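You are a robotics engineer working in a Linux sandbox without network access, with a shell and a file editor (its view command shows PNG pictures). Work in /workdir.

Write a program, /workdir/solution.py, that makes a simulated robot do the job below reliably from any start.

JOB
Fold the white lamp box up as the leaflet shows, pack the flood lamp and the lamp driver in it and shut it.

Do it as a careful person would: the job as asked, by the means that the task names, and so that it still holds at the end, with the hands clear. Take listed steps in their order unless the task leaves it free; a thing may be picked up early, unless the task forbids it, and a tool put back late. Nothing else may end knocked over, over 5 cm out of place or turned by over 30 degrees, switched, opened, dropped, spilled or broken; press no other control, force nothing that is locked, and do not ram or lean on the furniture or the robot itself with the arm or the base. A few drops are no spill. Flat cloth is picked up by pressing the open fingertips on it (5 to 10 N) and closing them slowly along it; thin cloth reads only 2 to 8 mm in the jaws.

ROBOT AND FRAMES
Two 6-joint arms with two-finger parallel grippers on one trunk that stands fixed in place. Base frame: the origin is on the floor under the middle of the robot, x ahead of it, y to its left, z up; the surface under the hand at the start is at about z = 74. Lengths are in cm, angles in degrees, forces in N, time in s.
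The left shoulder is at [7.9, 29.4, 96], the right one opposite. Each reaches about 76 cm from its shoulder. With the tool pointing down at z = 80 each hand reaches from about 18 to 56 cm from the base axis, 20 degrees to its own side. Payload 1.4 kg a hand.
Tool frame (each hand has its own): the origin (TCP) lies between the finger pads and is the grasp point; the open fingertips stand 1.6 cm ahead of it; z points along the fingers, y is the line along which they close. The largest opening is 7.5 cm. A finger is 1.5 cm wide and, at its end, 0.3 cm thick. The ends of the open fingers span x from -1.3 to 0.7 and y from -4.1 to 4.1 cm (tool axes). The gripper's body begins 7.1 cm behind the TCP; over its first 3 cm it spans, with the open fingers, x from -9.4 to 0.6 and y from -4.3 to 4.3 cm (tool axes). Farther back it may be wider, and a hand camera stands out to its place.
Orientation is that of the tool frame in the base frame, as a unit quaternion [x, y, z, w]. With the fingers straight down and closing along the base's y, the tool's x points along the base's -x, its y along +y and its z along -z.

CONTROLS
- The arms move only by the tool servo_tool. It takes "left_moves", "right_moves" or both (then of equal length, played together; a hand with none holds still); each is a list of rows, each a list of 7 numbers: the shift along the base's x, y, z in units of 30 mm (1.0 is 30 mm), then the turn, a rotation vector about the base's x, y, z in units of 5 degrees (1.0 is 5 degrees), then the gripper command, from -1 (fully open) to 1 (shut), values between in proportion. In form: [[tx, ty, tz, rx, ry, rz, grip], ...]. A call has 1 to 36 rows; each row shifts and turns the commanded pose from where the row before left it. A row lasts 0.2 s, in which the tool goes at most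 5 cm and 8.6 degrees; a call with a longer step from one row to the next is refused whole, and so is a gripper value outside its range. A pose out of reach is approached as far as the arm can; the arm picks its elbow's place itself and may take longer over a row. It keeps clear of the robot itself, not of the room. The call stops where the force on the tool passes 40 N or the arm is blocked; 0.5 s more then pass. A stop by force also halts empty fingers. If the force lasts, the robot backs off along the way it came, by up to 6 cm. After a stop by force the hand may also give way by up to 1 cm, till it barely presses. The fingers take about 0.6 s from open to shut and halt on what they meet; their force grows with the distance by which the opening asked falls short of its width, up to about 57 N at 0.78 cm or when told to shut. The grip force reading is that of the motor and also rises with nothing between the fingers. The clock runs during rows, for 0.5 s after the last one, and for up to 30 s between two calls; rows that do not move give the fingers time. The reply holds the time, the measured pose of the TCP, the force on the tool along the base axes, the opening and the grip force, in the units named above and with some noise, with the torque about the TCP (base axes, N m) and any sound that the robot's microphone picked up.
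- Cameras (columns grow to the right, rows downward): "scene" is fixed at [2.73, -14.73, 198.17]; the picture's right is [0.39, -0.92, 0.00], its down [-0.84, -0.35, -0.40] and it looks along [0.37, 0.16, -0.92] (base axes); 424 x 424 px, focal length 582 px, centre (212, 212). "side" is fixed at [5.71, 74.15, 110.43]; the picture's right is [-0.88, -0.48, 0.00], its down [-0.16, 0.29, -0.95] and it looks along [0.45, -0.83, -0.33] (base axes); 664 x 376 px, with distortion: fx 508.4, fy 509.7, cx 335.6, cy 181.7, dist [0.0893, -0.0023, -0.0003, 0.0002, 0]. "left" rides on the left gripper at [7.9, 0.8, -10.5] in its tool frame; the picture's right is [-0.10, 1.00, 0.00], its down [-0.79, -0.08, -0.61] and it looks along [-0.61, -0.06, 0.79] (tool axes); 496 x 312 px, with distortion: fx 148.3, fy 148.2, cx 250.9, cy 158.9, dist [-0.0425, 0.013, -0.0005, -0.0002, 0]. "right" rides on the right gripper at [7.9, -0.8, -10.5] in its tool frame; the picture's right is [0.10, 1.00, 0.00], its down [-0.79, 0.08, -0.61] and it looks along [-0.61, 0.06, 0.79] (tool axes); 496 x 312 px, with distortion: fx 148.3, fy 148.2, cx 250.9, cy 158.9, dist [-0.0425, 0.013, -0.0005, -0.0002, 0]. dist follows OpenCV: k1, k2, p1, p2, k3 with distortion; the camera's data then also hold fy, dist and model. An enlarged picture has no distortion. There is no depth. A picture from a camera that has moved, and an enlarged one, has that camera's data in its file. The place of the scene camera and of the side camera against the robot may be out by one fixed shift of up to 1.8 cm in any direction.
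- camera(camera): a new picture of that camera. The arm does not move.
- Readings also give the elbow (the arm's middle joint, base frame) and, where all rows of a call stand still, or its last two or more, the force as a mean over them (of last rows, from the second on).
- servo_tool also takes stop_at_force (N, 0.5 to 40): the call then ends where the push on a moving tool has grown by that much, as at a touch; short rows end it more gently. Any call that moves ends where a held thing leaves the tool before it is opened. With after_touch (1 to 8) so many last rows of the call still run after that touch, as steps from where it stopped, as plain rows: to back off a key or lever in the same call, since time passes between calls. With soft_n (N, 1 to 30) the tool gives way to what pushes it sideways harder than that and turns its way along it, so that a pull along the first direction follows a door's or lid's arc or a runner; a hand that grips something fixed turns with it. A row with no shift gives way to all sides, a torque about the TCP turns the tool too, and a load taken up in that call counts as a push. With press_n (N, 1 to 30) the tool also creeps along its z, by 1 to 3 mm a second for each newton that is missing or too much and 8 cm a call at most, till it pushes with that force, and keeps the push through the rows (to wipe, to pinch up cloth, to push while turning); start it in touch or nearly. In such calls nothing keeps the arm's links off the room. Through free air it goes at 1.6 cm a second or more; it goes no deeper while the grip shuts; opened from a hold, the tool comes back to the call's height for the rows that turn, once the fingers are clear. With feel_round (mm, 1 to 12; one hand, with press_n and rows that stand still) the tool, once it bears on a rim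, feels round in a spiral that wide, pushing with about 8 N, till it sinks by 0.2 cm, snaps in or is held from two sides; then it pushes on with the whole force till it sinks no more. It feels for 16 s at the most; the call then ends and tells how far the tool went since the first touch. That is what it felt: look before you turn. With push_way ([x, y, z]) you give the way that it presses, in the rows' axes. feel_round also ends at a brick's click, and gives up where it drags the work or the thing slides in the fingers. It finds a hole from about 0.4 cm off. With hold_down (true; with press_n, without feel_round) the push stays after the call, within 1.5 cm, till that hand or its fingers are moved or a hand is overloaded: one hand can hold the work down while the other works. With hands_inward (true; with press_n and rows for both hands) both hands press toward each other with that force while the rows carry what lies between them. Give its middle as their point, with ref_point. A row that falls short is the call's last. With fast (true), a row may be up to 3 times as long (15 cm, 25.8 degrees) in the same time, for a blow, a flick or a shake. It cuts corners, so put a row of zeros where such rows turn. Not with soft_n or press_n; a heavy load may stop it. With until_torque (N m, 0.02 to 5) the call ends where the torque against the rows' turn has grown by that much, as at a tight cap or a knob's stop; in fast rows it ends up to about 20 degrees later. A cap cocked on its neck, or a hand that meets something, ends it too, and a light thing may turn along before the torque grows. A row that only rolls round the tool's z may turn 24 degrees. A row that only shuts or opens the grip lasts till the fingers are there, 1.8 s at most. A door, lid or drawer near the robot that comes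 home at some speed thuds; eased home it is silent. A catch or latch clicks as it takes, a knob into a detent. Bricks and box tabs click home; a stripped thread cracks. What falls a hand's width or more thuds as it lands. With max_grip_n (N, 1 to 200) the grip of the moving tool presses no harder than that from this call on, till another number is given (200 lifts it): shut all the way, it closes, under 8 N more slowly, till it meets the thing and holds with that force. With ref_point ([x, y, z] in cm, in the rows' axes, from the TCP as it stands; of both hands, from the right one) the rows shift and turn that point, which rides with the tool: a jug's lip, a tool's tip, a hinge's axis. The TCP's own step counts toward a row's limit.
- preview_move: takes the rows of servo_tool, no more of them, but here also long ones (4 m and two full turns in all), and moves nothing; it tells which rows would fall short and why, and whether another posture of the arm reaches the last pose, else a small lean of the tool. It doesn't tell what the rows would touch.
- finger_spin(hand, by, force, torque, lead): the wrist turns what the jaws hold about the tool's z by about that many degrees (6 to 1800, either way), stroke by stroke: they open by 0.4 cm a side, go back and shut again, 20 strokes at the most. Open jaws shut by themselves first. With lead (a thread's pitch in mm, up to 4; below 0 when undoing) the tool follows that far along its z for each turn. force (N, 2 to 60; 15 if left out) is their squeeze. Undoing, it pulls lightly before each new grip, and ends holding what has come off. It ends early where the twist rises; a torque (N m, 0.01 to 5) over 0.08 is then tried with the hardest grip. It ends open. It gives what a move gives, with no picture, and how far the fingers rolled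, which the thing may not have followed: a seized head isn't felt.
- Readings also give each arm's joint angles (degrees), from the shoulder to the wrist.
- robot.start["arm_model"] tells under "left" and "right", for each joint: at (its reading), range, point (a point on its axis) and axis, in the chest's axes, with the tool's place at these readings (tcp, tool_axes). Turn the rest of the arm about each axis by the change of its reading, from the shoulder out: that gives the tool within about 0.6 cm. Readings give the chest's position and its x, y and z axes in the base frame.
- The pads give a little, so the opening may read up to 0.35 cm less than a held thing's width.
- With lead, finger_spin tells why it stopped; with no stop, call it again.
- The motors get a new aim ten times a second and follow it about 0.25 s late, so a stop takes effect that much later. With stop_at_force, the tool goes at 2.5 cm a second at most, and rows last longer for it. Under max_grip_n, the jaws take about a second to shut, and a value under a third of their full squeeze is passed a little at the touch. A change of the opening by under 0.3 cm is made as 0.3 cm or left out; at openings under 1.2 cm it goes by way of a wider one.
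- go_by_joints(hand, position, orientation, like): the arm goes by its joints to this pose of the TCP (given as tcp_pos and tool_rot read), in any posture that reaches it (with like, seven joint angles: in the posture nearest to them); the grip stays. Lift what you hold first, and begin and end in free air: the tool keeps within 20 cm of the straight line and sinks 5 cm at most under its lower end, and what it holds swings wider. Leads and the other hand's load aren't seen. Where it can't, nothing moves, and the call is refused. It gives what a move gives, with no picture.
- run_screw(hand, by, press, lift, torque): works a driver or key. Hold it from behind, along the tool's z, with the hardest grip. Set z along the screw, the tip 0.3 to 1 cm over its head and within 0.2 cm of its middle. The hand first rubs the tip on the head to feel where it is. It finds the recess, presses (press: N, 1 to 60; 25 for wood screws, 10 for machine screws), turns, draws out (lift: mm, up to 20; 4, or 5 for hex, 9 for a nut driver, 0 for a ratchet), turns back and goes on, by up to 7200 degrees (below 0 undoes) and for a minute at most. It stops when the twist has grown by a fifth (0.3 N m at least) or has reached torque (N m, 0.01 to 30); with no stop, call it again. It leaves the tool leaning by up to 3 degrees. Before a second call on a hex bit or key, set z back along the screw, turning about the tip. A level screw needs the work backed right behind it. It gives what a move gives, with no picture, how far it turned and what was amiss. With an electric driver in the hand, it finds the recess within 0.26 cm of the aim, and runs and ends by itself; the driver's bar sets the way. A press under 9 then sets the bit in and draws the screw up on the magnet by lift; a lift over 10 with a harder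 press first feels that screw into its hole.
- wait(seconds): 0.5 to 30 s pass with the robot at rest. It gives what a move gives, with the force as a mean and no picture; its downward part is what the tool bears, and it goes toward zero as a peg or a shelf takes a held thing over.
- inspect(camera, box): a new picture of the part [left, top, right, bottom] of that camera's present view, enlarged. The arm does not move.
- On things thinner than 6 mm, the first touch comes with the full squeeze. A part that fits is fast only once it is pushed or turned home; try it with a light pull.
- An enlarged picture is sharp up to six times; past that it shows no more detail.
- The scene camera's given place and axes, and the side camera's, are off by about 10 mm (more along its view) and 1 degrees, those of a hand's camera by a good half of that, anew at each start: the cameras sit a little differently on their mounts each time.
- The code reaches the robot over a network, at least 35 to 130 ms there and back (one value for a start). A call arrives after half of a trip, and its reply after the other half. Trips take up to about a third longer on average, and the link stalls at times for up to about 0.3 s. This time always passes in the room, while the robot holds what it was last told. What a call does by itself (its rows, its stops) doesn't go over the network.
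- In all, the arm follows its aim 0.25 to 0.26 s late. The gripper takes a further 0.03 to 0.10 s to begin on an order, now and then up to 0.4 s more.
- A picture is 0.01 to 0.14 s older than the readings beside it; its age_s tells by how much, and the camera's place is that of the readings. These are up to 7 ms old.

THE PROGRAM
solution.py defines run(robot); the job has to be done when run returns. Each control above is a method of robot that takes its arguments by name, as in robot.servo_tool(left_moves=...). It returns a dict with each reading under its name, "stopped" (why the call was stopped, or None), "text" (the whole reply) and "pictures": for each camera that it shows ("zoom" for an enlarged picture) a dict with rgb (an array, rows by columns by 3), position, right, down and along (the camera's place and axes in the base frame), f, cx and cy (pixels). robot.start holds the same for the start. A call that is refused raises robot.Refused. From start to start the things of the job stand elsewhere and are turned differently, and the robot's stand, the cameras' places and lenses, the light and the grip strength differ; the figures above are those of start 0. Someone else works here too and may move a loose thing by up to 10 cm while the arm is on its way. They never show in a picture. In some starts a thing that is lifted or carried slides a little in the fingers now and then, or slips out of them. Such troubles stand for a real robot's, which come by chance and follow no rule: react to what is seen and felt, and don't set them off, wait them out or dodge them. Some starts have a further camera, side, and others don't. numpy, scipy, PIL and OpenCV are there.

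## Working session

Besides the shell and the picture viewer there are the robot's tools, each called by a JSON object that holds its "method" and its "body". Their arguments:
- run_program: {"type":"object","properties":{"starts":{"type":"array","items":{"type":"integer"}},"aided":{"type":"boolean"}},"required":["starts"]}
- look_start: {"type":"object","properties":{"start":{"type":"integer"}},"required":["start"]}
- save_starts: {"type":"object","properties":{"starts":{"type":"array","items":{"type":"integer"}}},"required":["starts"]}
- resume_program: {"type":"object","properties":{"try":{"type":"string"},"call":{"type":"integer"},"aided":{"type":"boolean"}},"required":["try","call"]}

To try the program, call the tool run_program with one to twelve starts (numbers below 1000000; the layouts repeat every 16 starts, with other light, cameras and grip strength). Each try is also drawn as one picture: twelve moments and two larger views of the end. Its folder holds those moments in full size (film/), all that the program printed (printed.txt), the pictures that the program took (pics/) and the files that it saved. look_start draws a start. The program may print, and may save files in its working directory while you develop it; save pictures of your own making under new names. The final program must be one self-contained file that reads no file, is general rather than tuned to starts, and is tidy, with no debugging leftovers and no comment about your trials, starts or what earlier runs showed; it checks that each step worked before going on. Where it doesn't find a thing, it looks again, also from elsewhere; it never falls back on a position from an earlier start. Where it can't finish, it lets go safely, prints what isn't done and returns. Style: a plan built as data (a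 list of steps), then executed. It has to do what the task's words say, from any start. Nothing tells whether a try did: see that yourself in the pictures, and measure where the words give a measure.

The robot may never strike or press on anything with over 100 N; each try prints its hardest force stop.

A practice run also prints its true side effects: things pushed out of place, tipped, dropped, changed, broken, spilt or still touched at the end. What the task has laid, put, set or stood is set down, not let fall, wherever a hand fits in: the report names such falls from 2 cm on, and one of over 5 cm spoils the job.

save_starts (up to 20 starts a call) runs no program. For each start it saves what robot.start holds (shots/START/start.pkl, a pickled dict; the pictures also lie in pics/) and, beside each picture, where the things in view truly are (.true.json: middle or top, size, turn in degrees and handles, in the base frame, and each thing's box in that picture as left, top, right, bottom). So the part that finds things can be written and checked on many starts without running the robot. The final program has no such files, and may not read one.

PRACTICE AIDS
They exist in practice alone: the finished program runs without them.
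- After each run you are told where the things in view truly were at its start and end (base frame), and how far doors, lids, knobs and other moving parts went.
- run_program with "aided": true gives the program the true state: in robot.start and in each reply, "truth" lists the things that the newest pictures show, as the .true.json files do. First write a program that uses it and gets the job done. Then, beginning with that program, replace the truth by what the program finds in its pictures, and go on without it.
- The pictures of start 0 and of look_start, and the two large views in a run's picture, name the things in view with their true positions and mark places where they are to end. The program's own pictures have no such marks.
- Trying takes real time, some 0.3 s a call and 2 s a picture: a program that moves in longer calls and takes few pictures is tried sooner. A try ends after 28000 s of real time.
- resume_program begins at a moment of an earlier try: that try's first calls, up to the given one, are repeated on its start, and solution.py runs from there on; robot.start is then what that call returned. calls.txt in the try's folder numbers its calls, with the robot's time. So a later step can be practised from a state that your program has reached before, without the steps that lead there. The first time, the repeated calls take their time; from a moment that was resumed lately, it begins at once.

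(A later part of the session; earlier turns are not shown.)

```bash
cd /workdir; cat dev/tools.py dev/e13.py dev/build.py
```

```text
import os, pickle, re, time
np.set_printoptions(precision=1, suppress=True, linewidth=220)
START = int(re.findall(r'start(\d+)', os.getcwd())[-1]) if 'start' in os.getcwd() else 0
def short(n): return ''.join(w[0] for w in n.split()) if ' ' in n else n
TRUE = {'front wall': 'front', 'back wall': 'back', 'lid': 'lid', 'tuck flap': 'tuck'}
for _n in NAME.values(): TRUE.update({f'{_n} {a}': f'{_n} {b}' for a, b in (('front ear',) * 2, ('back ear',) * 2, ('lid wing', 'wing'), ('outer wall', 'outer'), ('wall top', 'top'), ('inner wall', 'inner'))})
class Spy:
    """passes calls on, keeps the truth and a log"""
    def __init__(s, robot):
        s.r, s.start, s.Refused, s.T, s.log, s.n = robot, robot.start, robot.Refused, {}, open('log.txt', 'w'), 0; s.note(robot.start); s.clock = 0
    def note(s, r):
        t = r.get('truth') or []
        for x in (t['things'] if isinstance(t, dict) else t): s.T[x['name']] = x
        s.clock = r.get('clock', getattr(s, 'clock', 0))
    def __getattr__(s, name):
        def call(**k):
            r = getattr(s.r, name)(**k); s.note(r); s.n += 1
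            odd = [l for l in r['text'].split('\n') if l and not l.startswith(('left', 'right', 'chest', 'clock', 'stops so far', 'truth'))]
            if odd and name == 'servo_tool': s.say('  TEXT', ' | '.join(odd)[:260])
            return r
        return call
    def say(s, *a): print(f'{s.n}:{s.clock:.0f}s', *a, file=s.log, flush=True)
    def box(s):
        b = s.T.get('white lamp box'); return b and Frame(*b['centre'][:2], wrap(b['yaw'] + 90))
    def angles(s): return {v: s.T['white lamp box ' + k]['now'] for k, v in TRUE.items() if 'white lamp box ' + k in s.T}
    def state(s):
        b = s.box(); return '' if not b else f"box {b.x:.1f} {b.y:.1f} {b.yaw:.0f} t{s.T['white lamp box']['tilt']} " + ' '.join(f'{short(k)}={v:.0f}' for k, v in s.angles().items() if abs(v) > .9)
def fr(f): return 'None' if f is None else f'({f.x:.1f},{f.y:.1f},{f.yaw:.1f})'
def watch(job):
    """log every move"""
    move = job.arms.move
    def logged(ways, **k):
        ok = move(ways, **k); F = job.box or BASE
        job.robot.say(' ', *[f"{NAME[s][0]}{F.from_base(job.arms[s].pose().tip)}e{job.arms[s].pose().tip - job.arms[s].aim.tip}F{job.arms[s].force.round().astype(int)}" for s in ways], job.robot.state()); return ok
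    job.arms.move = logged
def keep(view, tag, job):
    d = {k: v for k, v in vars(view).items() if k in ('place', 'axes', 'focal', 'centre', 'lens', 'side', 'joints')}
    pickle.dump(dict(view=d, rgb=view.rgb.astype(np.uint8), clear=view.clear.astype(np.uint8), truth=dict(job.robot.T), box=job.box and (job.box.x, job.box.y, job.box.yaw), angles=dict(getattr(job, 'angles', {}))), open(f'v_{job.robot.n:03d}_{tag}.pkl', 'wb'))
def prepare(robot):
    robot = Spy(robot); job = Job(robot); watch(job); job.survey(); say = robot.say
    say('blank', fr(job.box), 'true', fr(robot.box()), 'edge', job.table.edge, len(job.eyes.sightings), {short(n): (fr(i.frame), robot.T.get(n, {}).get('centre')) for n, i in job.items.items()})
    goal = job.blank_goal(); say('goal', fr(goal)); job.park(goal); say('parked', [robot.T.get(n, {}).get('centre') for n in SIZE])
    job.place_blank(goal); say('blank', fr(job.box), 'true', fr(robot.box()), len(job.eyes.sightings)); return robot, job
exec_hold = None
def hold(job, W, side, x, y, F=15, out=22):
    P = lambda z, f=0: W.pose(side, x, y, z, 0, 0, out, 0, (0, 0, -f))
    job.go({side: [P(9), P(1)], -side: [W.pose(-side, x, 17, 9)]}); job.go({side: [P(.15), P(.15, F)]}, step=.35)
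def flick(job, W, side, x, edge, radius, angles, push=7, lean=-5):
    def P(y, z, py=0, pz=0, out=lean): return W.pose(side, x, y, z, 0, 0, out, 0, (0, -py, -pz))
    e = edge + .3
    job.go({side: [P(e + 1, 5), P(e + 1, 1)]}); job.go({side: [P(e + 1, 0), P(e + 1, 0, 0, 5), P(e, 0, push, 5)]}, step=.35)
    z = W.from_base(job.arms[side].pose().tip)[2]
    job.go({side: [P(e, z, push, N) for N in (3.5, 2, .5, -1)] + [P(e + radius * (cos(a) - 1), z + radius * sin(a), np.interp(a, (20, 70), (push, 1))) for a in angles]}, step=2)
def run(robot):
    robot, job = prepare(robot); say = robot.say
    s = LEFT if wrap(job.box.yaw) > 0 else RIGHT; W = job.box.moved(0, 0, -90 * s); f = -s
    hold(job, W, s, 1, 3.5, out=30)
    flick(job, W, f, 2.5, 11.27, 6.2, (10, 20, 30, 45, 60)); say('FLICK', robot.state())
    def at(a, r=4.5, out=25): return (2.5, 5.1 + r * cos(a) + .35 * sin(a), r * sin(a) - .35 * cos(a), 0, 0, out)
    job.go({f: [(2.5, 14, 5, 0, 0, 45), at(25, out=50)]}, W); say('REST', robot.state())
    last = 25
    for a in (75, 90, 105, 105, 120, 135):
        job.go({f: [at(b, out=np.interp(b, (30, 90), (50, 25))) for b in np.linspace(last, a, 5)]}, W, step=2); say('AT', a, robot.state())
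        if a == 105 and last > 55: job.robot.wait(seconds=5); say('HELD', robot.state())
        last = a * .5; job.go({f: [at(b, out=np.interp(b, (30, 90), (50, 25))) for b in np.linspace(a, last, 3)]}, W); say('REST', robot.state())
        last += 5
    job.robot.wait(seconds=10); say('LATER', robot.state())
    job.go({f: [(2.5, 11, 8, 0, 0, 15), (2.5, 2, 8.5, 0, 0, 10), (2.5, 2, 4.6, 0, 0, 10), (2.5, 8.3, 4.6, 0, 0, 10)]}, W, step=2); say('BACKAT', robot.state())
    job.go({f: [(2.5, 4, 4.6, 0, 0, 10), (2.5, 4, 9, 0, 0, 10), (2.5, 18, 9, 0, 0, 0)]}, W, step=2); say('REST', robot.state())
    job.go({s: [(1, 3.5, 10, 0, 0, 30)]}, W); hold(job, W, f, 0, -0.5, out=22)
    flick(job, W, s, 0, 26.85, 5.6, (10, 20, 30, 45, 60, 70), push=9); say('TUCK', robot.state())
    job.go({s: [(0, 28, 5, 0, 0, 30), (0, 26, 1.8, 0, 0, 50), (0, 23.3, 1.0, 0, 0, 50)]}, W); say('UNDER', robot.state())
    for w in ([(0, 22.5, 5, 0, 0, 50), (0, 20.5, 9, 0, 0, 50)], [(0, 15, 11.5, 0, 0, 45)], [(0, 8, 9, 0, 0, 40)], [(0, 5.4, 4.6, 0, 0, 35)], [(0, 3.6, 4.3, 0, 0, 35)], [(0, 12, 4.3, 0, 0, 50)]):
        job.go({s: w}, W, step=2); say('BACK', robot.state())
"""python dev/build.py [experiment] : solution.py = src parts (+ dev tools + experiment)"""
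import sys, glob
parts = sorted(glob.glob('/workdir/src/*.py'))
if len(sys.argv) > 1: parts = [p for p in parts if 'z_run' not in p] + ['/workdir/dev/tools.py', f'/workdir/dev/{sys.argv[1]}.py']
open('/workdir/solution.py', 'w').write('\n\n\n'.join(open(p).read().strip('\n') for p in parts) + '\n')
compile(open('/workdir/solution.py').read(), 'solution.py', 'exec')
```

```bash
cd /workdir; cat src/c_model.py src/d_view.py src/d_witems.py src/e_eyes.py
```

```text
CARD = 0.15
HALF_WIDTH, HALF_LENGTH, HEIGHT = 5.1, 8.58, 6.19
EAR_HINGE, WING_HINGE, LID_DEPTH = 8.35, 7.75, 9.93


def mirrored(points, sx=1, sy=1):
    return [(sx * x, sy * y) for x, y in points]


def symmetric(half):
    return half + mirrored(half[::-1], sy=-1)


def cut_pattern():
    """The flat blank: for each panel its parent, a point on its crease, its outward way and its outline."""
    ear = [(5.3, 8.35), (5.3, 12.5), (5.7, 12.93), (9.6, 12.93), (11.05, 10.45), (11.15, 8.35)]
    wing = [(11.5, 7.75), (11.8, 9.2), (12.6, 10.5), (14.1, 12.1), (15.8, 12.98), (19.05, 12.98), (20.9, 7.75)]
    corner = [(24.55 + 2.3 * sin(a), 5.03 + 2.3 * cos(a)) for a in (0, 30, 60, 90)]
    notch = [(-11.27, 1.05), (-10.53, 0.74), (-10.22, 0.0)]
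    panels = {
        'floor': (None, None, None, symmetric([(-5.1, 8.58), (5.1, 8.58)])),
        'back': ('floor', (5.1, 0), (1, 0), symmetric([(5.1, 8.35), (11.3, 8.35)])),
        'front': ('floor', (-5.1, 0), (-1, 0), symmetric([(-5.1, 8.35), (-11.27, 8.35)] + notch)),
        'lid': ('back', (11.3, 0), (1, 0), symmetric([(11.3, 7.75), (21.23, 7.75)])),
        'tuck': ('lid', (21.23, 0), (1, 0), symmetric([(21.23, 7.33)] + corner))}
    for side, name in NAME.items():
        for part, parent, crease, outline in (
                ('front ear', 'front', 8.35, mirrored(ear, sx=-1)),
                ('back ear', 'back', 8.35, ear),
                ('wing', 'lid', 7.75, wing),
                ('outer', 'floor', 8.58, [(5.2, 8.58), (5.2, 14.77), (-5.2, 14.77), (-5.2, 8.58)]),
                ('top', name + ' outer', 14.77, [(4.9, 14.77), (4.9, 15.26), (-4.9, 15.26), (-4.9, 14.77)]),
                ('inner', name + ' top', 15.26, [(4.9, 15.26), (4.65, 21.15), (-4.65, 21.15), (-4.9, 15.26)])):
            panels[f'{name} {part}'] = (parent, (0, side * crease), (0, side), mirrored(outline, sy=side))
    return panels


PANELS = cut_pattern()


def rim(name, spacing):
    """Points along a panel's outline in the flat blank, with the outward direction at each."""
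    outline = np.array(PANELS[name][3], float)
    sense = np.sign(cv2.contourArea(outline.astype(np.float32), True))
    points, ways = [], []
    for a, b in zip(outline, np.roll(outline, -1, axis=0)):
        length = np.linalg.norm(b - a)
        count = int(round(length / spacing))
        points += [(*(a + (b - a) * (k + 0.5) / count), CARD / 2) for k in range(count)]
        ways += [(sense * (b[1] - a[1]) / max(length, 1e-6), sense * (a[0] - b[0]) / max(length, 1e-6), 0)] * count
    return np.reshape(points, (-1, 3)), np.reshape(ways, (-1, 3))


def on_blank(points, margin=0.0):
    """Which of these points of the box frame lie on the flat blank, or within margin of it."""
    outlines = [np.float32(panel[3]) for panel in PANELS.values()]
    return np.array([max(cv2.pointPolygonTest(o, (float(p[0]), float(p[1])), True) for o in outlines) >= -margin for p in points])


def blank_outline():
    points, ways = map(np.vstack, zip(*(rim(name, 0.35) for name in PANELS)))
    free = ~on_blank(points + 0.6 * ways, 0.4)
    return points[free], ways[free]


OUTLINE, OUTWARD = blank_outline()
MIDDLE = np.array([5.0, 0.0, 0.0])


class View:
    """A picture with its camera. axes holds the picture's right, down and viewing direction as columns."""

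    def __init__(self, picture):
        self.rgb = np.asarray(picture['rgb'], np.float32)
        self.place = vec(*picture['position'])
        self.axes = Rotation.from_matrix(np.array([picture[k] for k in ('right', 'down', 'along')], float).T).as_matrix()
        self.focal = vec(picture['f'], picture.get('fy') or picture['f'])
        self.centre = vec(picture['cx'], picture['cy'])
        self.lens = vec(*picture['dist']) if picture.get('dist') is not None else np.zeros(5)
        red, green, _ = cv2.split(cv2.GaussianBlur(self.rgb, (0, 0), 0.8))
        self.green = (green - red) / (green + red + 6)
        self.light = self.rgb[..., 0].copy()
        self.clear = np.ones(self.light.shape, np.float32)

    def nudged(self, change):
        """The camera's place and axes after a small shift and turn."""
        return self.place + change[:3], turn(*change[3:6]) @ self.axes

    def project(self, points, camera=None):
        """Pixel positions; far outside the picture for what lies behind or beside the camera."""
        place, axes = camera or (self.place, self.axes)
        local = (points - place) @ axes
        depth = np.maximum(local[..., 2], 0.4 * np.linalg.norm(local[..., :2], axis=-1) + 1e-6)
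        x, y = local[..., 0] / depth, local[..., 1] / depth
        k1, k2, p1, p2, k3 = self.lens
        r2 = x * x + y * y
        scale = 1 + r2 * (k1 + r2 * (k2 + r2 * k3))
        bent = np.stack([x * scale + 2 * p1 * x * y + p2 * (r2 + 2 * x * x), y * scale + p1 * (r2 + 2 * y * y) + 2 * p2 * x * y], -1)
        return bent * self.focal + self.centre

    def on_level(self, pixel, z):
        """The point at height z that shows at this pixel."""
        flat = (np.asarray(pixel) - self.centre) / self.focal
        flat = cv2.undistortPoints(flat.reshape(1, 1, 2), np.eye(3), self.lens).ravel()
        ray = self.axes @ np.r_[flat, 1]
        return self.place + ray * (z - self.place[2]) / min(ray[2], -1e-3)

    @staticmethod
    def read(image, pixels):
        """Values at pixel positions, 0 outside the picture."""
        grid = (pixels.reshape(len(pixels), -1, 2) - 0.5).astype(np.float32)
        return cv2.remap(image, grid[..., 0], grid[..., 1], cv2.INTER_LINEAR).reshape(pixels.shape[:-1] + image.shape[2:])

    def card(self):
        """1 where the picture shows something white, -1 where it shows the green table, else 0."""
        table = self.green > 0.14
        white = (self.green < 0.07) & (self.light > 0.6 * np.percentile(self.light, 97))
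        return (white.astype(np.float32) - table) * self.clear


def table_grid(cell, xs=(0.0, 90.0), ys=(-66.0, 66.0), z=TABLE):
    x, y = np.meshgrid(np.arange(*xs, cell), np.arange(*ys, cell), indexing='ij')
    return np.stack([x, y, np.full_like(x, z)], -1)


def search_blank(view):
    """The best place for the flat blank in one picture, over all places and headings, and its score."""
    cell, half = 0.5, 52
    grid = table_grid(cell, (-10, 76), (-62, 62))
    seen = view.read(view.card(), view.project(grid))
    best = (0.0, None)
    for yaw in range(-180, 180, 3):
        shape = np.zeros((2 * half + 1, 2 * half + 1), np.uint8)
        for panel in PANELS.values():
            corners = (np.c_[panel[3], np.zeros(len(panel[3]))] - MIDDLE) @ turn(z=yaw).T / cell + half
            cv2.fillPoly(shape, [np.int32(corners[:, 1::-1].round())], 1)
        inside = shape - cv2.erode(shape, np.ones((15, 15)))
        outside = cv2.dilate(shape, np.ones((11, 11))) - shape
        scores = [cv2.matchTemplate(seen, np.float32(band / band.sum()), cv2.TM_CCORR) for band in (inside, outside)]
        score = np.minimum(scores[0], -scores[1])
        i, j = np.unravel_index(np.argmax(score), score.shape)
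        if score[i, j] > best[0]:
            best = (float(score[i, j]), Frame(*(grid[i + half, j + half] - turn(z=yaw) @ MIDDLE)[:2], yaw))
    return best


def image_normals(view, points, outward, along, camera):
    """Pixel positions of edge points, and the unit direction across the edge, pointing outward."""
    pixels = view.project(points, camera)
    tangent = view.project(points + 0.05 * along, camera) - pixels
    normal = np.c_[tangent[:, 1], -tangent[:, 0]] / (np.linalg.norm(tangent, axis=1)[:, None] + 1e-9)
    return pixels, normal * np.sign(np.sum((view.project(points + 0.05 * outward, camera) - pixels) * normal, axis=1))[:, None]


def fit_outline(view, blank):
    """Moves the camera till the flat blank's outline lies on the edges between card and table.

    Returns the camera's place and axes in the blank's frame, or None if too little of the outline fits.
    """
    points, outward = blank.to_base(OUTLINE), OUTWARD @ blank.axes.T
    change, index = np.zeros(6), np.arange(len(points))
    for reach in (18, 12, 8, 5, 3, 3):
        pixels, normal = image_normals(view, points, outward, np.cross([0, 0, 1], outward), view.nudged(change))
        steps = np.arange(-reach - 4, reach + 4.1, 0.5)
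        line = pixels[:, None] + normal[:, None] * steps[:, None]
        light, green, clear = (view.read(image, line) for image in (view.light, view.green, view.clear))
        drop = (light[:, 5:-11] - light[:, 11:-5]) / (light[:, :-16] + 20)
        drop *= (green[:, 16:] > 0.12) & (green[:, :-16] < 0.08) & (clear[:, 16:] * clear[:, :-16] > 0.99)
        best = np.argmax(drop * (1 - 0.5 * np.abs(steps[8:-8]) / reach), axis=1)
        found = drop[index, best] > 0.25
        if found.sum() < 60:
            return None
        near = np.arange(-5, 6)
        slope = np.maximum(light[index[:, None], best[:, None] + 7 + near] - light[index[:, None], best[:, None] + 9 + near], 0) ** 2
        target = pixels + normal * (steps[8:-8][best] + 0.5 * slope @ near / (slope.sum(axis=1) + 1e-9))[:, None]

        def misfit(c):
            across = np.sum((view.project(points[found], view.nudged(c)) - target[found]) * normal[found], axis=1)
            return np.r_[across, c * vec(0.3, 0.3, 0.3, 0.1, 0.1, 0.1)]
        result = least_squares(misfit, change, loss='cauchy', f_scale=max(0.4, reach / 8))
        change = result.x
    if np.sum(np.abs(result.fun[:-6]) < 0.7) < max(110, 0.8 * found.sum()):
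        return None
    place, axes = view.nudged(change)
    return blank.from_base(place), blank.axes.T @ axes


LAMP, DRIVER = 'flood lamp', 'lamp driver'
SIZE = {LAMP: vec(5.6, 5.0, 2.4), DRIVER: vec(7.0, 3.2, 1.8)}
ROUNDING = {LAMP: 0.55, DRIVER: 0.25}
COMPASS = np.array([(cos(a), sin(a)) for a in range(0, 360, 15)])


class Item(NamedTuple):
    """The lamp or the driver as seen: its place, its size along that frame's axes, and how badly that fits."""
    frame: Frame
    size: np.ndarray
    misfit: float


def fit_item(view, name, size, reach, middle, scale):
    """Fits a rounded block to a silhouette, given by how far it reaches in each direction of the picture."""
    core = corners((-0.5, 0.5), (-0.5, 0.5), (0, 1)) * (size - 2 * ROUNDING[name]) + [0, 0, ROUNDING[name]]

    def misfit(values):
        return ((view.project(Frame(*values).to_base(core)) @ COMPASS.T).max(axis=0) - reach) / scale + ROUNDING[name]
    result = min((least_squares(misfit, [*middle[:2], yaw], x_scale=[1, 1, 15], max_nfev=12) for yaw in (0, 60, 120)),
                 key=lambda fit: fit.cost)
    return Item(Frame(*result.x), size, float(np.sqrt(np.mean(result.fun ** 2))))


def find_items(view):
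    """The lamp and the driver, by name, as far as this picture shows them."""
    white = np.percentile(view.light, 99)
    solid = (view.green < 0.11) & (view.light < 0.7 * white) | (view.clear == 0)
    grain = np.ones((1 + 2 * int(view.focal[0] / 300),) * 2, np.uint8)
    found = {}
    for contour in cv2.findContours(cv2.morphologyEx(np.uint8(solid), cv2.MORPH_OPEN, grain), cv2.RETR_LIST, cv2.CHAIN_APPROX_NONE)[0]:
        pixels = contour[:, 0] + 0.5
        reach = (pixels @ COMPASS.T).max(axis=0) + 0.3
        middle = view.on_level((pixels.min(axis=0) + pixels.max(axis=0)) / 2, TABLE + 1)
        scale = view.focal[0] / ((middle - view.place) @ view.axes[:, 2])
        if not (4 < (reach[:12] + reach[12:]).max() / scale < 16 and 8 < middle[0] < 70 and -64 < middle[1] < 54) \
                or cv2.contourArea(contour, True) > 0 or view.read(view.clear, pixels).min() < 0.7 \
                or pixels.min() < 1 or np.any(pixels.max(axis=0) > np.array(view.light.shape[::-1]) - 1):
            continue
        name, item = min(((name, fit_item(view, name, SIZE[name], reach, middle, scale)) for name in SIZE), key=lambda fit: fit[1].misfit)
        if item.misfit < (found[name].misfit if name in found else 0.2 + 0.5 / scale):
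            found[name] = item
    return found
FINGER = ((1.6, -0.5, 0.27), (-1.0, -3.1, 0.7), (-2.6, -5.2, 1.3), (-4.3, -9.0, 2.0), (-7.0, -9.8, 2.5))


def hand_parts(gap, whole):
    """Convex pieces of a hand in its tool frame: those its own camera sees, or the whole of it."""
    parts = [np.vstack([corners((x, 0.6), (k * gap / 2, k * (gap / 2 + thick)), (z,)) for z, x, thick in pair])
             for k in (1, -1) for pair in zip(FINGER, FINGER[1:])]
    parts.append(corners((-9.8, 0.8), (-4.8, 4.8), (-5.6, -9.5)))
    if whole:
        parts += [corners((-7.6, -1.1), (-3.3, 3.3), (-9, -21)), corners((-2, 8), (-1.4, 1.4), (-11.4, -13)),
                  corners((7, 10.8), (-2.2, 2.2), (-10, -13.7))]
    return parts


class HandCamera:
    """A hand's camera: its mount as told, and what has been learned about the mount's error."""

    def __init__(self, arm, picture):
        view = View(picture)
        self.arm, self.error = arm, np.zeros(6)
        self.place, self.axes = (view.place - arm.place) @ arm.axes, arm.axes.T @ view.axes

    def mount(self, error):
        return self.place + error[:3], turn(*error[3:]) @ self.axes

    def joints(self, view):
        """The arm's joint readings when this picture was taken."""
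        axes = view.axes @ self.axes.T
        return inverse(self.arm.side, view.place - axes @ self.place, axes)[0]

    def pose(self, joints, joint_errors, mount_error):
        place, axes = forward(self.arm.side, joints + joint_errors)[:2]
        mount_place, mount_axes = self.mount(mount_error)
        return place + axes @ mount_place, axes @ mount_axes


class Eyes:
    """Takes pictures, learns the errors of joints and camera mounts from them, and finds things."""

    def __init__(self, robot, arms):
        self.robot, self.arms = robot, arms
        self.cameras = {side: HandCamera(arms[side], robot.start['pictures'][NAME[side]]) for side in NAME}
        self.sightings, self.blanks = [], []

    def look(self, side, part=None):
        """A new picture of a hand's camera, placed where the camera truly is, with the hands masked."""
        camera = self.cameras[side]
        if part:
            view = View(self.robot.inspect(camera=NAME[side], box=part)['pictures']['zoom'])
        else:
            view = View(self.robot.camera(camera=NAME[side])['pictures'][NAME[side]])
        view.side, view.joints = side, camera.joints(view)
        self.place(view)
        for arm in self.arms.values():
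            self.mask(view, arm, whole=arm.side != side)
        return view

    def place(self, view):
        camera = self.cameras[view.side]
        view.place, view.axes = camera.pose(view.joints, camera.arm.errors, camera.error)

    @staticmethod
    def mask(view, arm, whole):
        place, axes, joints, _ = forward(arm.side, (arm.joints if whole else view.joints) + arm.errors)
        parts = [part @ axes.T + place for part in hand_parts(arm.gap, whole)]
        if whole:
            cube = corners(*[(-3.6, 3.6)] * 3)
            parts += [cube + a + (b - a) * t for a, b in zip(joints[2:4], joints[3:5]) for t in np.linspace(0, 1, 6)]
        hidden = np.zeros(view.light.shape, np.uint8)
        for part in parts:
            if np.max((part - view.place) @ view.axes[:, 2] / np.linalg.norm(part - view.place, axis=1)) > 0.4:
                cv2.fillConvexPoly(hidden, cv2.convexHull(np.int32(view.project(part))), 1)
        view.clear[cv2.dilate(hidden, np.ones((7, 7))) > 0] = 0

    def find_blank(self, views, guess=None):
        """The flat blank's place from pictures taken while it lay still. Each of them also calibrates its arm."""
        seen = []
        for view in views:
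            fit = guess and fit_outline(view, guess)
            if not fit:
                score, rough = search_blank(view)
                fit = score > 0.25 and fit_outline(view, rough)
            if fit:
                axes = view.axes @ fit[1].T
                yaw = np.degrees(np.arctan2(axes[1, 0], axes[0, 0]))
                guess = Frame(*(view.place - turn(z=yaw) @ fit[0])[:2], yaw)
                seen.append((view.side, view.joints, *fit, len(self.blanks)))
        if not seen:
            return None
        self.sightings += seen
        self.blanks.append(vec(guess.x, guess.y, guess.yaw))
        self.calibrate()
        for view in views:
            self.place(view)
        return Frame(*self.blanks[-1])

    def calibrate(self):
        spread = vec(1.0, 1.5, 1.5, 2.0, 2.0, 3.0, 0.4, 0.4, 0.4, 0.4, 0.4, 0.4)

        def misfit(values):
            errors, blanks = dict(zip(NAME, values[:24].reshape(2, 12))), [Frame(*b) for b in values[24:].reshape(-1, 3)]
            terms = [errors[side] / spread for side in NAME]
            for side, joints, place, axes, when in self.sightings:
                told_place, told_axes = self.cameras[side].pose(joints, errors[side][:6], errors[side][6:])
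                terms += [(blanks[when].to_base(place) - told_place) / 0.18, turn_of(blanks[when].axes @ axes @ told_axes.T) / 0.35]
            return np.concatenate(terms)
        first = np.concatenate([np.r_[self.arms[side].errors, self.cameras[side].error] for side in NAME] + self.blanks)
        result = least_squares(misfit, first, loss='soft_l1', f_scale=2.0, max_nfev=12)
        for side, errors in zip(NAME, result.x[:24].reshape(2, 12)):
            self.arms[side].correct(errors[:6])
            self.cameras[side].error = errors[6:]
        self.blanks = list(result.x[24:].reshape(-1, 3))
        self.fit = result.fun
```

```bash
cd /workdir; cat src/f_job.py
```

```text
class Table:
    """What the pictures have shown of the table: where it is bare, and where its near edge runs."""

    def __init__(self, views, blank):
        self.grid = table_grid(1.0)
        bare = np.zeros(self.grid.shape[:2], bool)
        for view in views:
            bare |= view.read(view.card(), view.project(self.grid)) < -0.9
        bare = cv2.medianBlur(np.uint8(bare), 3)
        self.edge = float(np.percentile(np.argmax(bare[:, 26:106], axis=0), 30))
        self.bare = cv2.morphologyEx(bare | self.covered([blank], 1.0), cv2.MORPH_CLOSE, np.ones((11, 11)))
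        self.bare[self.grid[..., 0] < self.edge] = 0
        self.room = cv2.distanceTransform(self.bare, cv2.DIST_L2, 5)
        ahead = self.bare | (self.grid[..., 0] < self.edge + 8) | (np.abs(self.grid[..., 1]) > 40)
        self.room_ahead = cv2.distanceTransform(np.uint8(ahead), cv2.DIST_L2, 5)

    def cells(self, points):
        return (np.asarray(points)[..., 1::-1] - self.grid[0, 0, 1::-1]).astype(np.float32)

    def covered(self, frames, margin):
        """The cells that the flat blank covers, or nearly, in any of these places."""
        outside = np.ones(self.grid.shape[:2], np.uint8)
        for frame in frames:
            for panel in PANELS.values():
                cv2.fillPoly(outside, [np.int32(self.cells(frame.to_base(np.c_[panel[3], np.zeros(len(panel[3]))])).round())], 0)
        return np.uint8(cv2.distanceTransform(outside, cv2.DIST_L2, 5) <= margin)

    def read(self, image, points):
        return View.read(image, self.cells(np.reshape(points, (-1, 3))) + 0.5).min()

    def clearance(self, frame):
        return self.read(self.room_ahead, frame.to_base(OUTLINE))

    def has_room(self, pose):
        """Whether the fingertips are over bare table, and the hand clear of what stands behind."""
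        return self.read(self.room, pose.tip) > 2.5 and self.read(self.room_ahead, pose.tip + pose.axes @ vec(-9.8, 0, -5.9)) > 1

    def backed_off(self, frame, clearance):
        """The frame, drawn toward the robot till the flat blank is that far from whatever stands behind it."""
        for back in np.arange(0, 20, 0.25):
            drawn = Frame(frame.x - back, frame.y, frame.yaw)
            if self.clearance(drawn) >= clearance:
                return drawn
        return frame

    def route(self, start, goal):
        """Places of the blank on its way to the goal."""
        first, last, spin = start.to_base(MIDDLE), goal.to_base(MIDDLE), wrap(goal.yaw - start.yaw)
        count = int(max(abs(spin) / 5, np.linalg.norm(last - first) / 2)) + 1
        route = [start]
        for k in range(1, count + 1):
            yaw = start.yaw + spin * k / count
            frame = Frame(*(first + (last - first) * k / count - turn(z=yaw) @ MIDDLE)[:2], yaw)
            route.append(self.backed_off(frame, min(2.5, self.clearance(start) + 0.5 * k)))
        return route


BASE = Frame()
EDGE_PAIRS = [(x, 0, yaw, half) for x, half in ((7.6, 12.93), (-7.6, 12.93), (17.4, 12.98), (3, 21.15), (-3, 21.15)) for yaw in (0, 180)] \
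    + [(7.79, y, yaw, 19.06) for y in (3.4, -3.4) for yaw in (90, -90)]
EDGE_POSTURES = [(yaw, ahead, -4) for ahead in (0, -15, 15, -30) for yaw in (0, -30, 30)]
FINGER_HALF = 0.3


class Job:
    """The robot's skills and what it knows of the box."""

    def __init__(self, robot):
        self.robot, self.arms = robot, Arms(robot)
        self.eyes = Eyes(robot, self.arms)
        self.box, self.table, self.items = None, None, {}

    def go(self, ways, frame=None, **pace):
        """Moves the hands through poses, given as such or as the arguments of Frame.pose."""
        frame = frame or self.box
        return self.arms.move({side: [pose if isinstance(pose, Pose) else frame.pose(side, *pose) for pose in way]
                               for side, way in ways.items()}, **pace)

    def both(self, way, frame=None, **pace):
        return self.go({side: way for side in NAME}, frame, **pace)

    def survey(self):
        self.both([(32, 17, 20, 0, -5, 5, WIDEST)], BASE, step=4.5)
        views = [self.eyes.look(side) for side in NAME]
        blank = self.eyes.find_blank(views)
        middle = blank.to_base(MIDDLE)
        spot = Frame(np.clip(middle[0], 30, 40), np.clip(middle[1], -9, 9))
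        for pose in ((-1, 13, 13, -50, 0, 22), (0, 13, 13, 20, -12, 35), (2, 16, 14, 0, -32, 5)):
            self.both([(*pose, WIDEST)], spot, step=4.5)
            views += [self.eyes.look(side) for side in NAME]
        self.box = self.eyes.find_blank(views[2:], blank)
        for view in views:
            self.eyes.place(view)
        self.table, self.views = Table(views, self.box), views
        for view in views:
            for name, item in find_items(view).items():
                if name not in self.items or item.misfit < self.items[name].misfit:
                    self.items[name] = item

    def plan_stroke(self, route):
        """Two opposite edges by which the hands can take the flat blank farthest along the route."""
        def reach(side, frames, half, posture):
            poses = (frame.pose(side, 0, half + 1, 0, *posture) for frame in frames)
            return next((k for k, (frame, pose) in enumerate(zip(frames, poses))
                         if abs(wrap(frame.yaw)) > 68 or not (self.table.has_room(pose) and self.arms[side].allows(pose))), len(frames))
        plans = []
        for x, y, yaw, half in EDGE_PAIRS:
            frames = [frame.moved(x, y, yaw) for frame in route]
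            postures = {side: max(EDGE_POSTURES, key=lambda posture: reach(side, frames, half, posture)) for side in NAME}
            plans.append((frames[:min(reach(side, frames, half, postures[side]) for side in NAME)], half + FINGER_HALF, postures))
        return max(plans, key=lambda plan: len(plan[0]))

    def stroke(self, frames, half, postures):
        """Two fingertips slide on the table with the blank between them."""
        def poses(frame, *way):
            return {side: [frame.pose(side, 0, half + away, z, *postures[side], 0, (0, -squeeze, -press))
                           for away, z, squeeze, press in way] for side in NAME}
        self.go(poses(frames[0], (1.2, 7, 0, 0), (1.2, 1, 0, 0)))
        self.go(poses(frames[0], (1.2, 0, 0, 0), (1.2, 0, 0, 5), (0, 0, 5, 5)), step=0.45)
        ways = {}
        for side in NAME:
            way = [poses(frame, (0, 0, 4, 5))[side][0] for frame in frames]
            pulls = np.gradient([pose.tip for pose in way], axis=0)
            pulls *= 3 / np.maximum(np.linalg.norm(pulls, axis=1, keepdims=True), 0.3)
            ways[side] = [pose._replace(push=pose.push + pull) for pose, pull in zip(way, pulls)] + [way[-1]]
        self.go(ways, step=2.5)
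        self.go(poses(frames[-1], (0, 0, -3, 5), (0.5, 0, -2, 0), (1.5, 1, 0, 0), (2, 6, 0, 0)))

    def look_at_blank(self, guess):
        spot = Frame(*guess.to_base(MIDDLE)[:2])
        spot = Frame(np.clip(spot.x, 30, 40), np.clip(spot.y, -9, 9))
        self.both([(1, 13, 12, 0, -8, 15, WIDEST)], spot, step=4.5)
        self.box = self.eyes.find_blank([self.eyes.look(side) for side in NAME], guess)

    def blank_goal(self):
        """Crosswise before the robot, turned the shorter way."""
        side = LEFT if wrap(self.box.yaw) > 0 else RIGHT
        return self.table.backed_off(Frame(max(34, self.table.edge + 12), -5 * side, 60 * side), 2.5)

    def place_blank(self, goal):
        for _ in range(5):
            if abs(wrap(goal.yaw - self.box.yaw)) < 8 and abs(goal.x - self.box.x) < 2.5 and abs(goal.y - self.box.y) < 3.5:
                return
            route = self.table.route(self.box, goal)
            frames, half, postures = self.plan_stroke(route)
            self.stroke(frames, half, postures)
            self.look_at_blank(route[len(frames) - 1])

    def stand_by(self, side):
        """A pose up and out of the way."""
        return BASE.pose(side, 32, 24, 16, gap=self.arms[side].aim.gap)

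    def grasps(self, side, item, lean=-25):
        """The frames from which this hand can take the item across a width that fits, the handiest first."""
        frames = [(item.frame.moved(0, 0, yaw), item.size[1 - yaw // 90 % 2]) for yaw in (0, 90, 180, 270)]
        return sorted([(frame, width) for frame, width in frames if width < 6 and all(
            self.arms[side].allows(frame.pose(side, 0, 0, z, 0, lean)) for z in (0, 9))], key=lambda grasp: abs(wrap(grasp[0].yaw + 25 * side)))

    def look_closely(self, side, name):
        view = self.eyes.look(side)
        middle = view.project(self.items[name].frame.to_base([0, 0, 1]))
        left, top = np.clip(middle - [80, 50], 0, [336, 212]).astype(int).tolist()
        item = find_items(self.eyes.look(side, [left, top, left + 160, top + 100])).get(name) or find_items(view).get(name)
        if item:
            self.items[name] = item
        return item

    def pick(self, side, name):
        frame, width = self.grasps(side, self.items[name])[0]
        self.go({side: [(0, 0, 9, 0, -25, 0, WIDEST)], -side: [self.stand_by(-side)]}, frame, step=4.5)
        self.look_closely(side, name)
        frame, width = self.grasps(side, self.items[name])[0]
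        self.go({side: [(0, 0, 4, 0, -25, 0, WIDEST)]}, frame)
        self.go({side: [(0, 0, 0.8, 0, -25, 0, WIDEST)] + [(0, 0, 0.8, 0, -25, 0, gap) for gap in (width + 1, width, width - 1, width - 1)]}, frame, step=1.0)
        self.go({side: [(0, 0, 2.5, 0, -25, 0, width - 1)]}, frame, step=1.0)
        return width

    def park(self, goal):
        """Sets the lamp and the driver aside where the blank would sweep over them."""
        grid = self.table.grid
        busy = self.table.covered(self.table.route(self.box, goal), 6.5) | (np.hypot(grid[..., 0] - goal.x, grid[..., 1]) < 30)
        for name, item in list(self.items.items()):
            if not self.table.read(np.float32(busy), item.frame.origin):
                continue
            side = LEFT if item.frame.y > 0 else RIGHT
            spots = grid[(busy == 0) & (self.table.room > 6) & (grid[..., 0] > 31) & (grid[..., 0] < 52)]
            spot = Frame(*min(spots, key=lambda point: np.linalg.norm(point[:2] - [40, 33 * side]))[:2])
            width = self.pick(side, name)
            self.go({side: [(0, 0, 2.5, 0, -25, 0, width - 1)]}, spot)
            self.go({side: [(0, 0, 0.7, 0, -25, 0, gap) for gap in (width - 1, width - 1, width + 1, WIDEST, WIDEST)]}, spot, step=0.5)
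            self.go({side: [(0, 0, 9, 0, -25, 0, WIDEST)]}, spot)
            self.items[name] = item._replace(frame=spot)
```

```bash
cd /workdir; for s in 9 15; do echo == $s; grep -n -B7 -E 'FLICK|TUCK' runs/018_start$s/log.txt | cut -c1-230; done; echo; for d in runs/017_*; do echo == $d; grep -B5 -E 'FLICK' $d/log.txt | head -8 | cut -c1-200; done
```

```text
== 9
18-24:36s   l[18.8 10.1 11.9]e[-0.4 -0.4 -0.1]F[-2  0  0] r[-2.6 -4.3 11.9]e[ 0.1 -0.1 -0.1]F[ 2 -1  0] box 35.7 -6.0 63 t0 
19-26:36s blank (35.1,-5.9,62.6) true (35.7,-6.0,63.0) 12
20-27:39s   l[ 3.1 -0.9  1. ]e[-0.3 -0.3  0. ]F[0 0 0] r[-17.3  -0.9   8.8]e[-0.2 -0.2 -0.2]F[2 0 0] box 35.7 -6.0 63 t0 
21-28:41s   l[ 3.2 -1.4  0. ]e[ 0.2 -0.4 -0.1]F[-1  0 17] box 35.7 -6.0 63 t0 
22-29:43s   r[-12.9  -2.5   0.8]e[-0.1 -0.3 -0.2]F[0 0 0] box 35.7 -6.0 63 t0 
23-30:46s   r[-11.4  -2.9  -0.3]e[ 0.5 -0.1 -0.3]F[-5 -9  4] box 35.7 -6.0 63 t0 
24-31:48s   r[-7.  -3.6  5.1]e[1.7 0.8 0. ]F[-1 -2 -1] box 35.7 -6.0 63 t0 front=3
25:31:48s FLICK box 35.7 -6.0 63 t0 front=3
--
57-48:92s REST box 35.7 -6.0 63 t0 front=3
58-49:94s   l[ 3.1 -1.5 10.1]e[ 0.2 -0.6  0.1]F[-1  0  1] box 35.7 -6.0 63 t0 front=3
59-50:96s   r[0.1 0.3 0.9]e[-0.4 -0.2 -0.1]F[0 0 0] l[16.8  0.4  8.3]e[-0.5 -0.  -0.7]F[1 0 0] box 35.7 -6.0 63 t0 front=3
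60-51:98s   r[-0.1  0.1 -0.3]e[-0.3 -0.5 -0.5]F[ 1  1 17] box 35.7 -6.0 63 t0 front=3
61-52:100s   l[28.   0.2  1.1]e[-0.2 -0.   0.1]F[ 0 -1  0] box 35.7 -6.0 63 t0 front=3
62-53:104s   l[26.6  0.1 -0.1]e[-0.3 -0.4 -0.1]F[5 9 6] box 35.7 -6.0 63 t0 front=3
63-54:106s   l[25.9 -0.   5.1]e[ 1.2  2.2 -0. ]F[4 5 1] box 35.7 -6.0 63 t0 front=3 back=3 lid=12 tuck=9
64:54:106s TUCK box 35.7 -6.0 63 t0 front=3 back=3 lid=12 tuck=9
== 15
32-40:65s   l[-6.1  9.1 11.5]e[-0.1 -0.1 -0.5]F[ 2 -1  0] r[13.5 -8.1 11.7]e[-0.3 -0.1 -0.3]F[-2  0  0] box 33.3 4.0 -55 t0 
33-42:65s blank (34.1,4.1,-55.0) true (33.3,4.0,-55.0) 14
34-43:68s   r[3.5 0.7 0.9]e[-0.2 -0.2 -0.1]F[0 1 0] l[-17.6   0.9   8.6]e[-0.4  0.4 -0.4]F[ 2  0 -1] box 33.3 4.0 -55 t0 
35-44:71s   r[ 3.8  1.2 -0.2]e[ 0.3 -0.1 -0.3]F[-1 -1 18] box 33.3 4.0 -55 t0 
36-45:72s   l[-13.1   2.5   0.6]e[-0.3  0.4 -0.4]F[1 0 0] box 33.3 4.0 -55 t0 
37-46:75s   l[-11.1   2.8  -0.6]e[ 0.5 -0.2 -0.6]F[-5  8  6] box 33.4 4.0 -55 t0 
38-47:78s   l[-7.1  3.2  4.3]e[ 1.4 -0.7 -0.5]F[1 1 0] box 33.4 4.0 -55 t0 front=4
39:47:78s FLICK box 33.4 4.0 -55 t0 front=4
--
71-64:122s REST box 33.4 4.0 -55 t0 front=4
72-65:123s   r[3.6 1.4 9.7]e[ 0.4  0.1 -0.3]F[0 0 0] box 33.4 4.0 -55 t0 front=4
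73-66:126s   l[ 0.1 -0.2  1. ]e[-0.4  0.2  0. ]F[1 0 1] r[17.3 -0.2  8.1]e[ 0.1 -0.4 -0.9]F[2 1 0] box 33.4 4.0 -55 t0 front=4
74-67:128s   l[-0.7  0.1 -0.5]e[-0.6  1.  -0.6]F[ 0 -1 13] box 33.4 4.0 -55 t0 front=4
75-68:130s   r[28.6 -0.1  1. ]e[ 0.1 -0.4 -0. ]F[-1  0  0] box 33.4 4.0 -55 t0 front=4
76-69:133s   r[26.5  0.2 -0.2]e[-0.2  0.7 -0.2]F[ 6 -6  5] box 33.4 4.0 -55 t0 front=4
77-70:136s   r[26.   0.2  4.8]e[ 1.6 -1.9 -0.3]F[ 5 -3  1] box 33.4 4.0 -55 t0 front=4 back=4 lid=10 tuck=6
78:70:136s TUCK box 33.4 4.0 -55 t0 front=4 back=4 lid=10 tuck=6

== runs/017_start13
== runs/017_start14
== runs/017_start6
```

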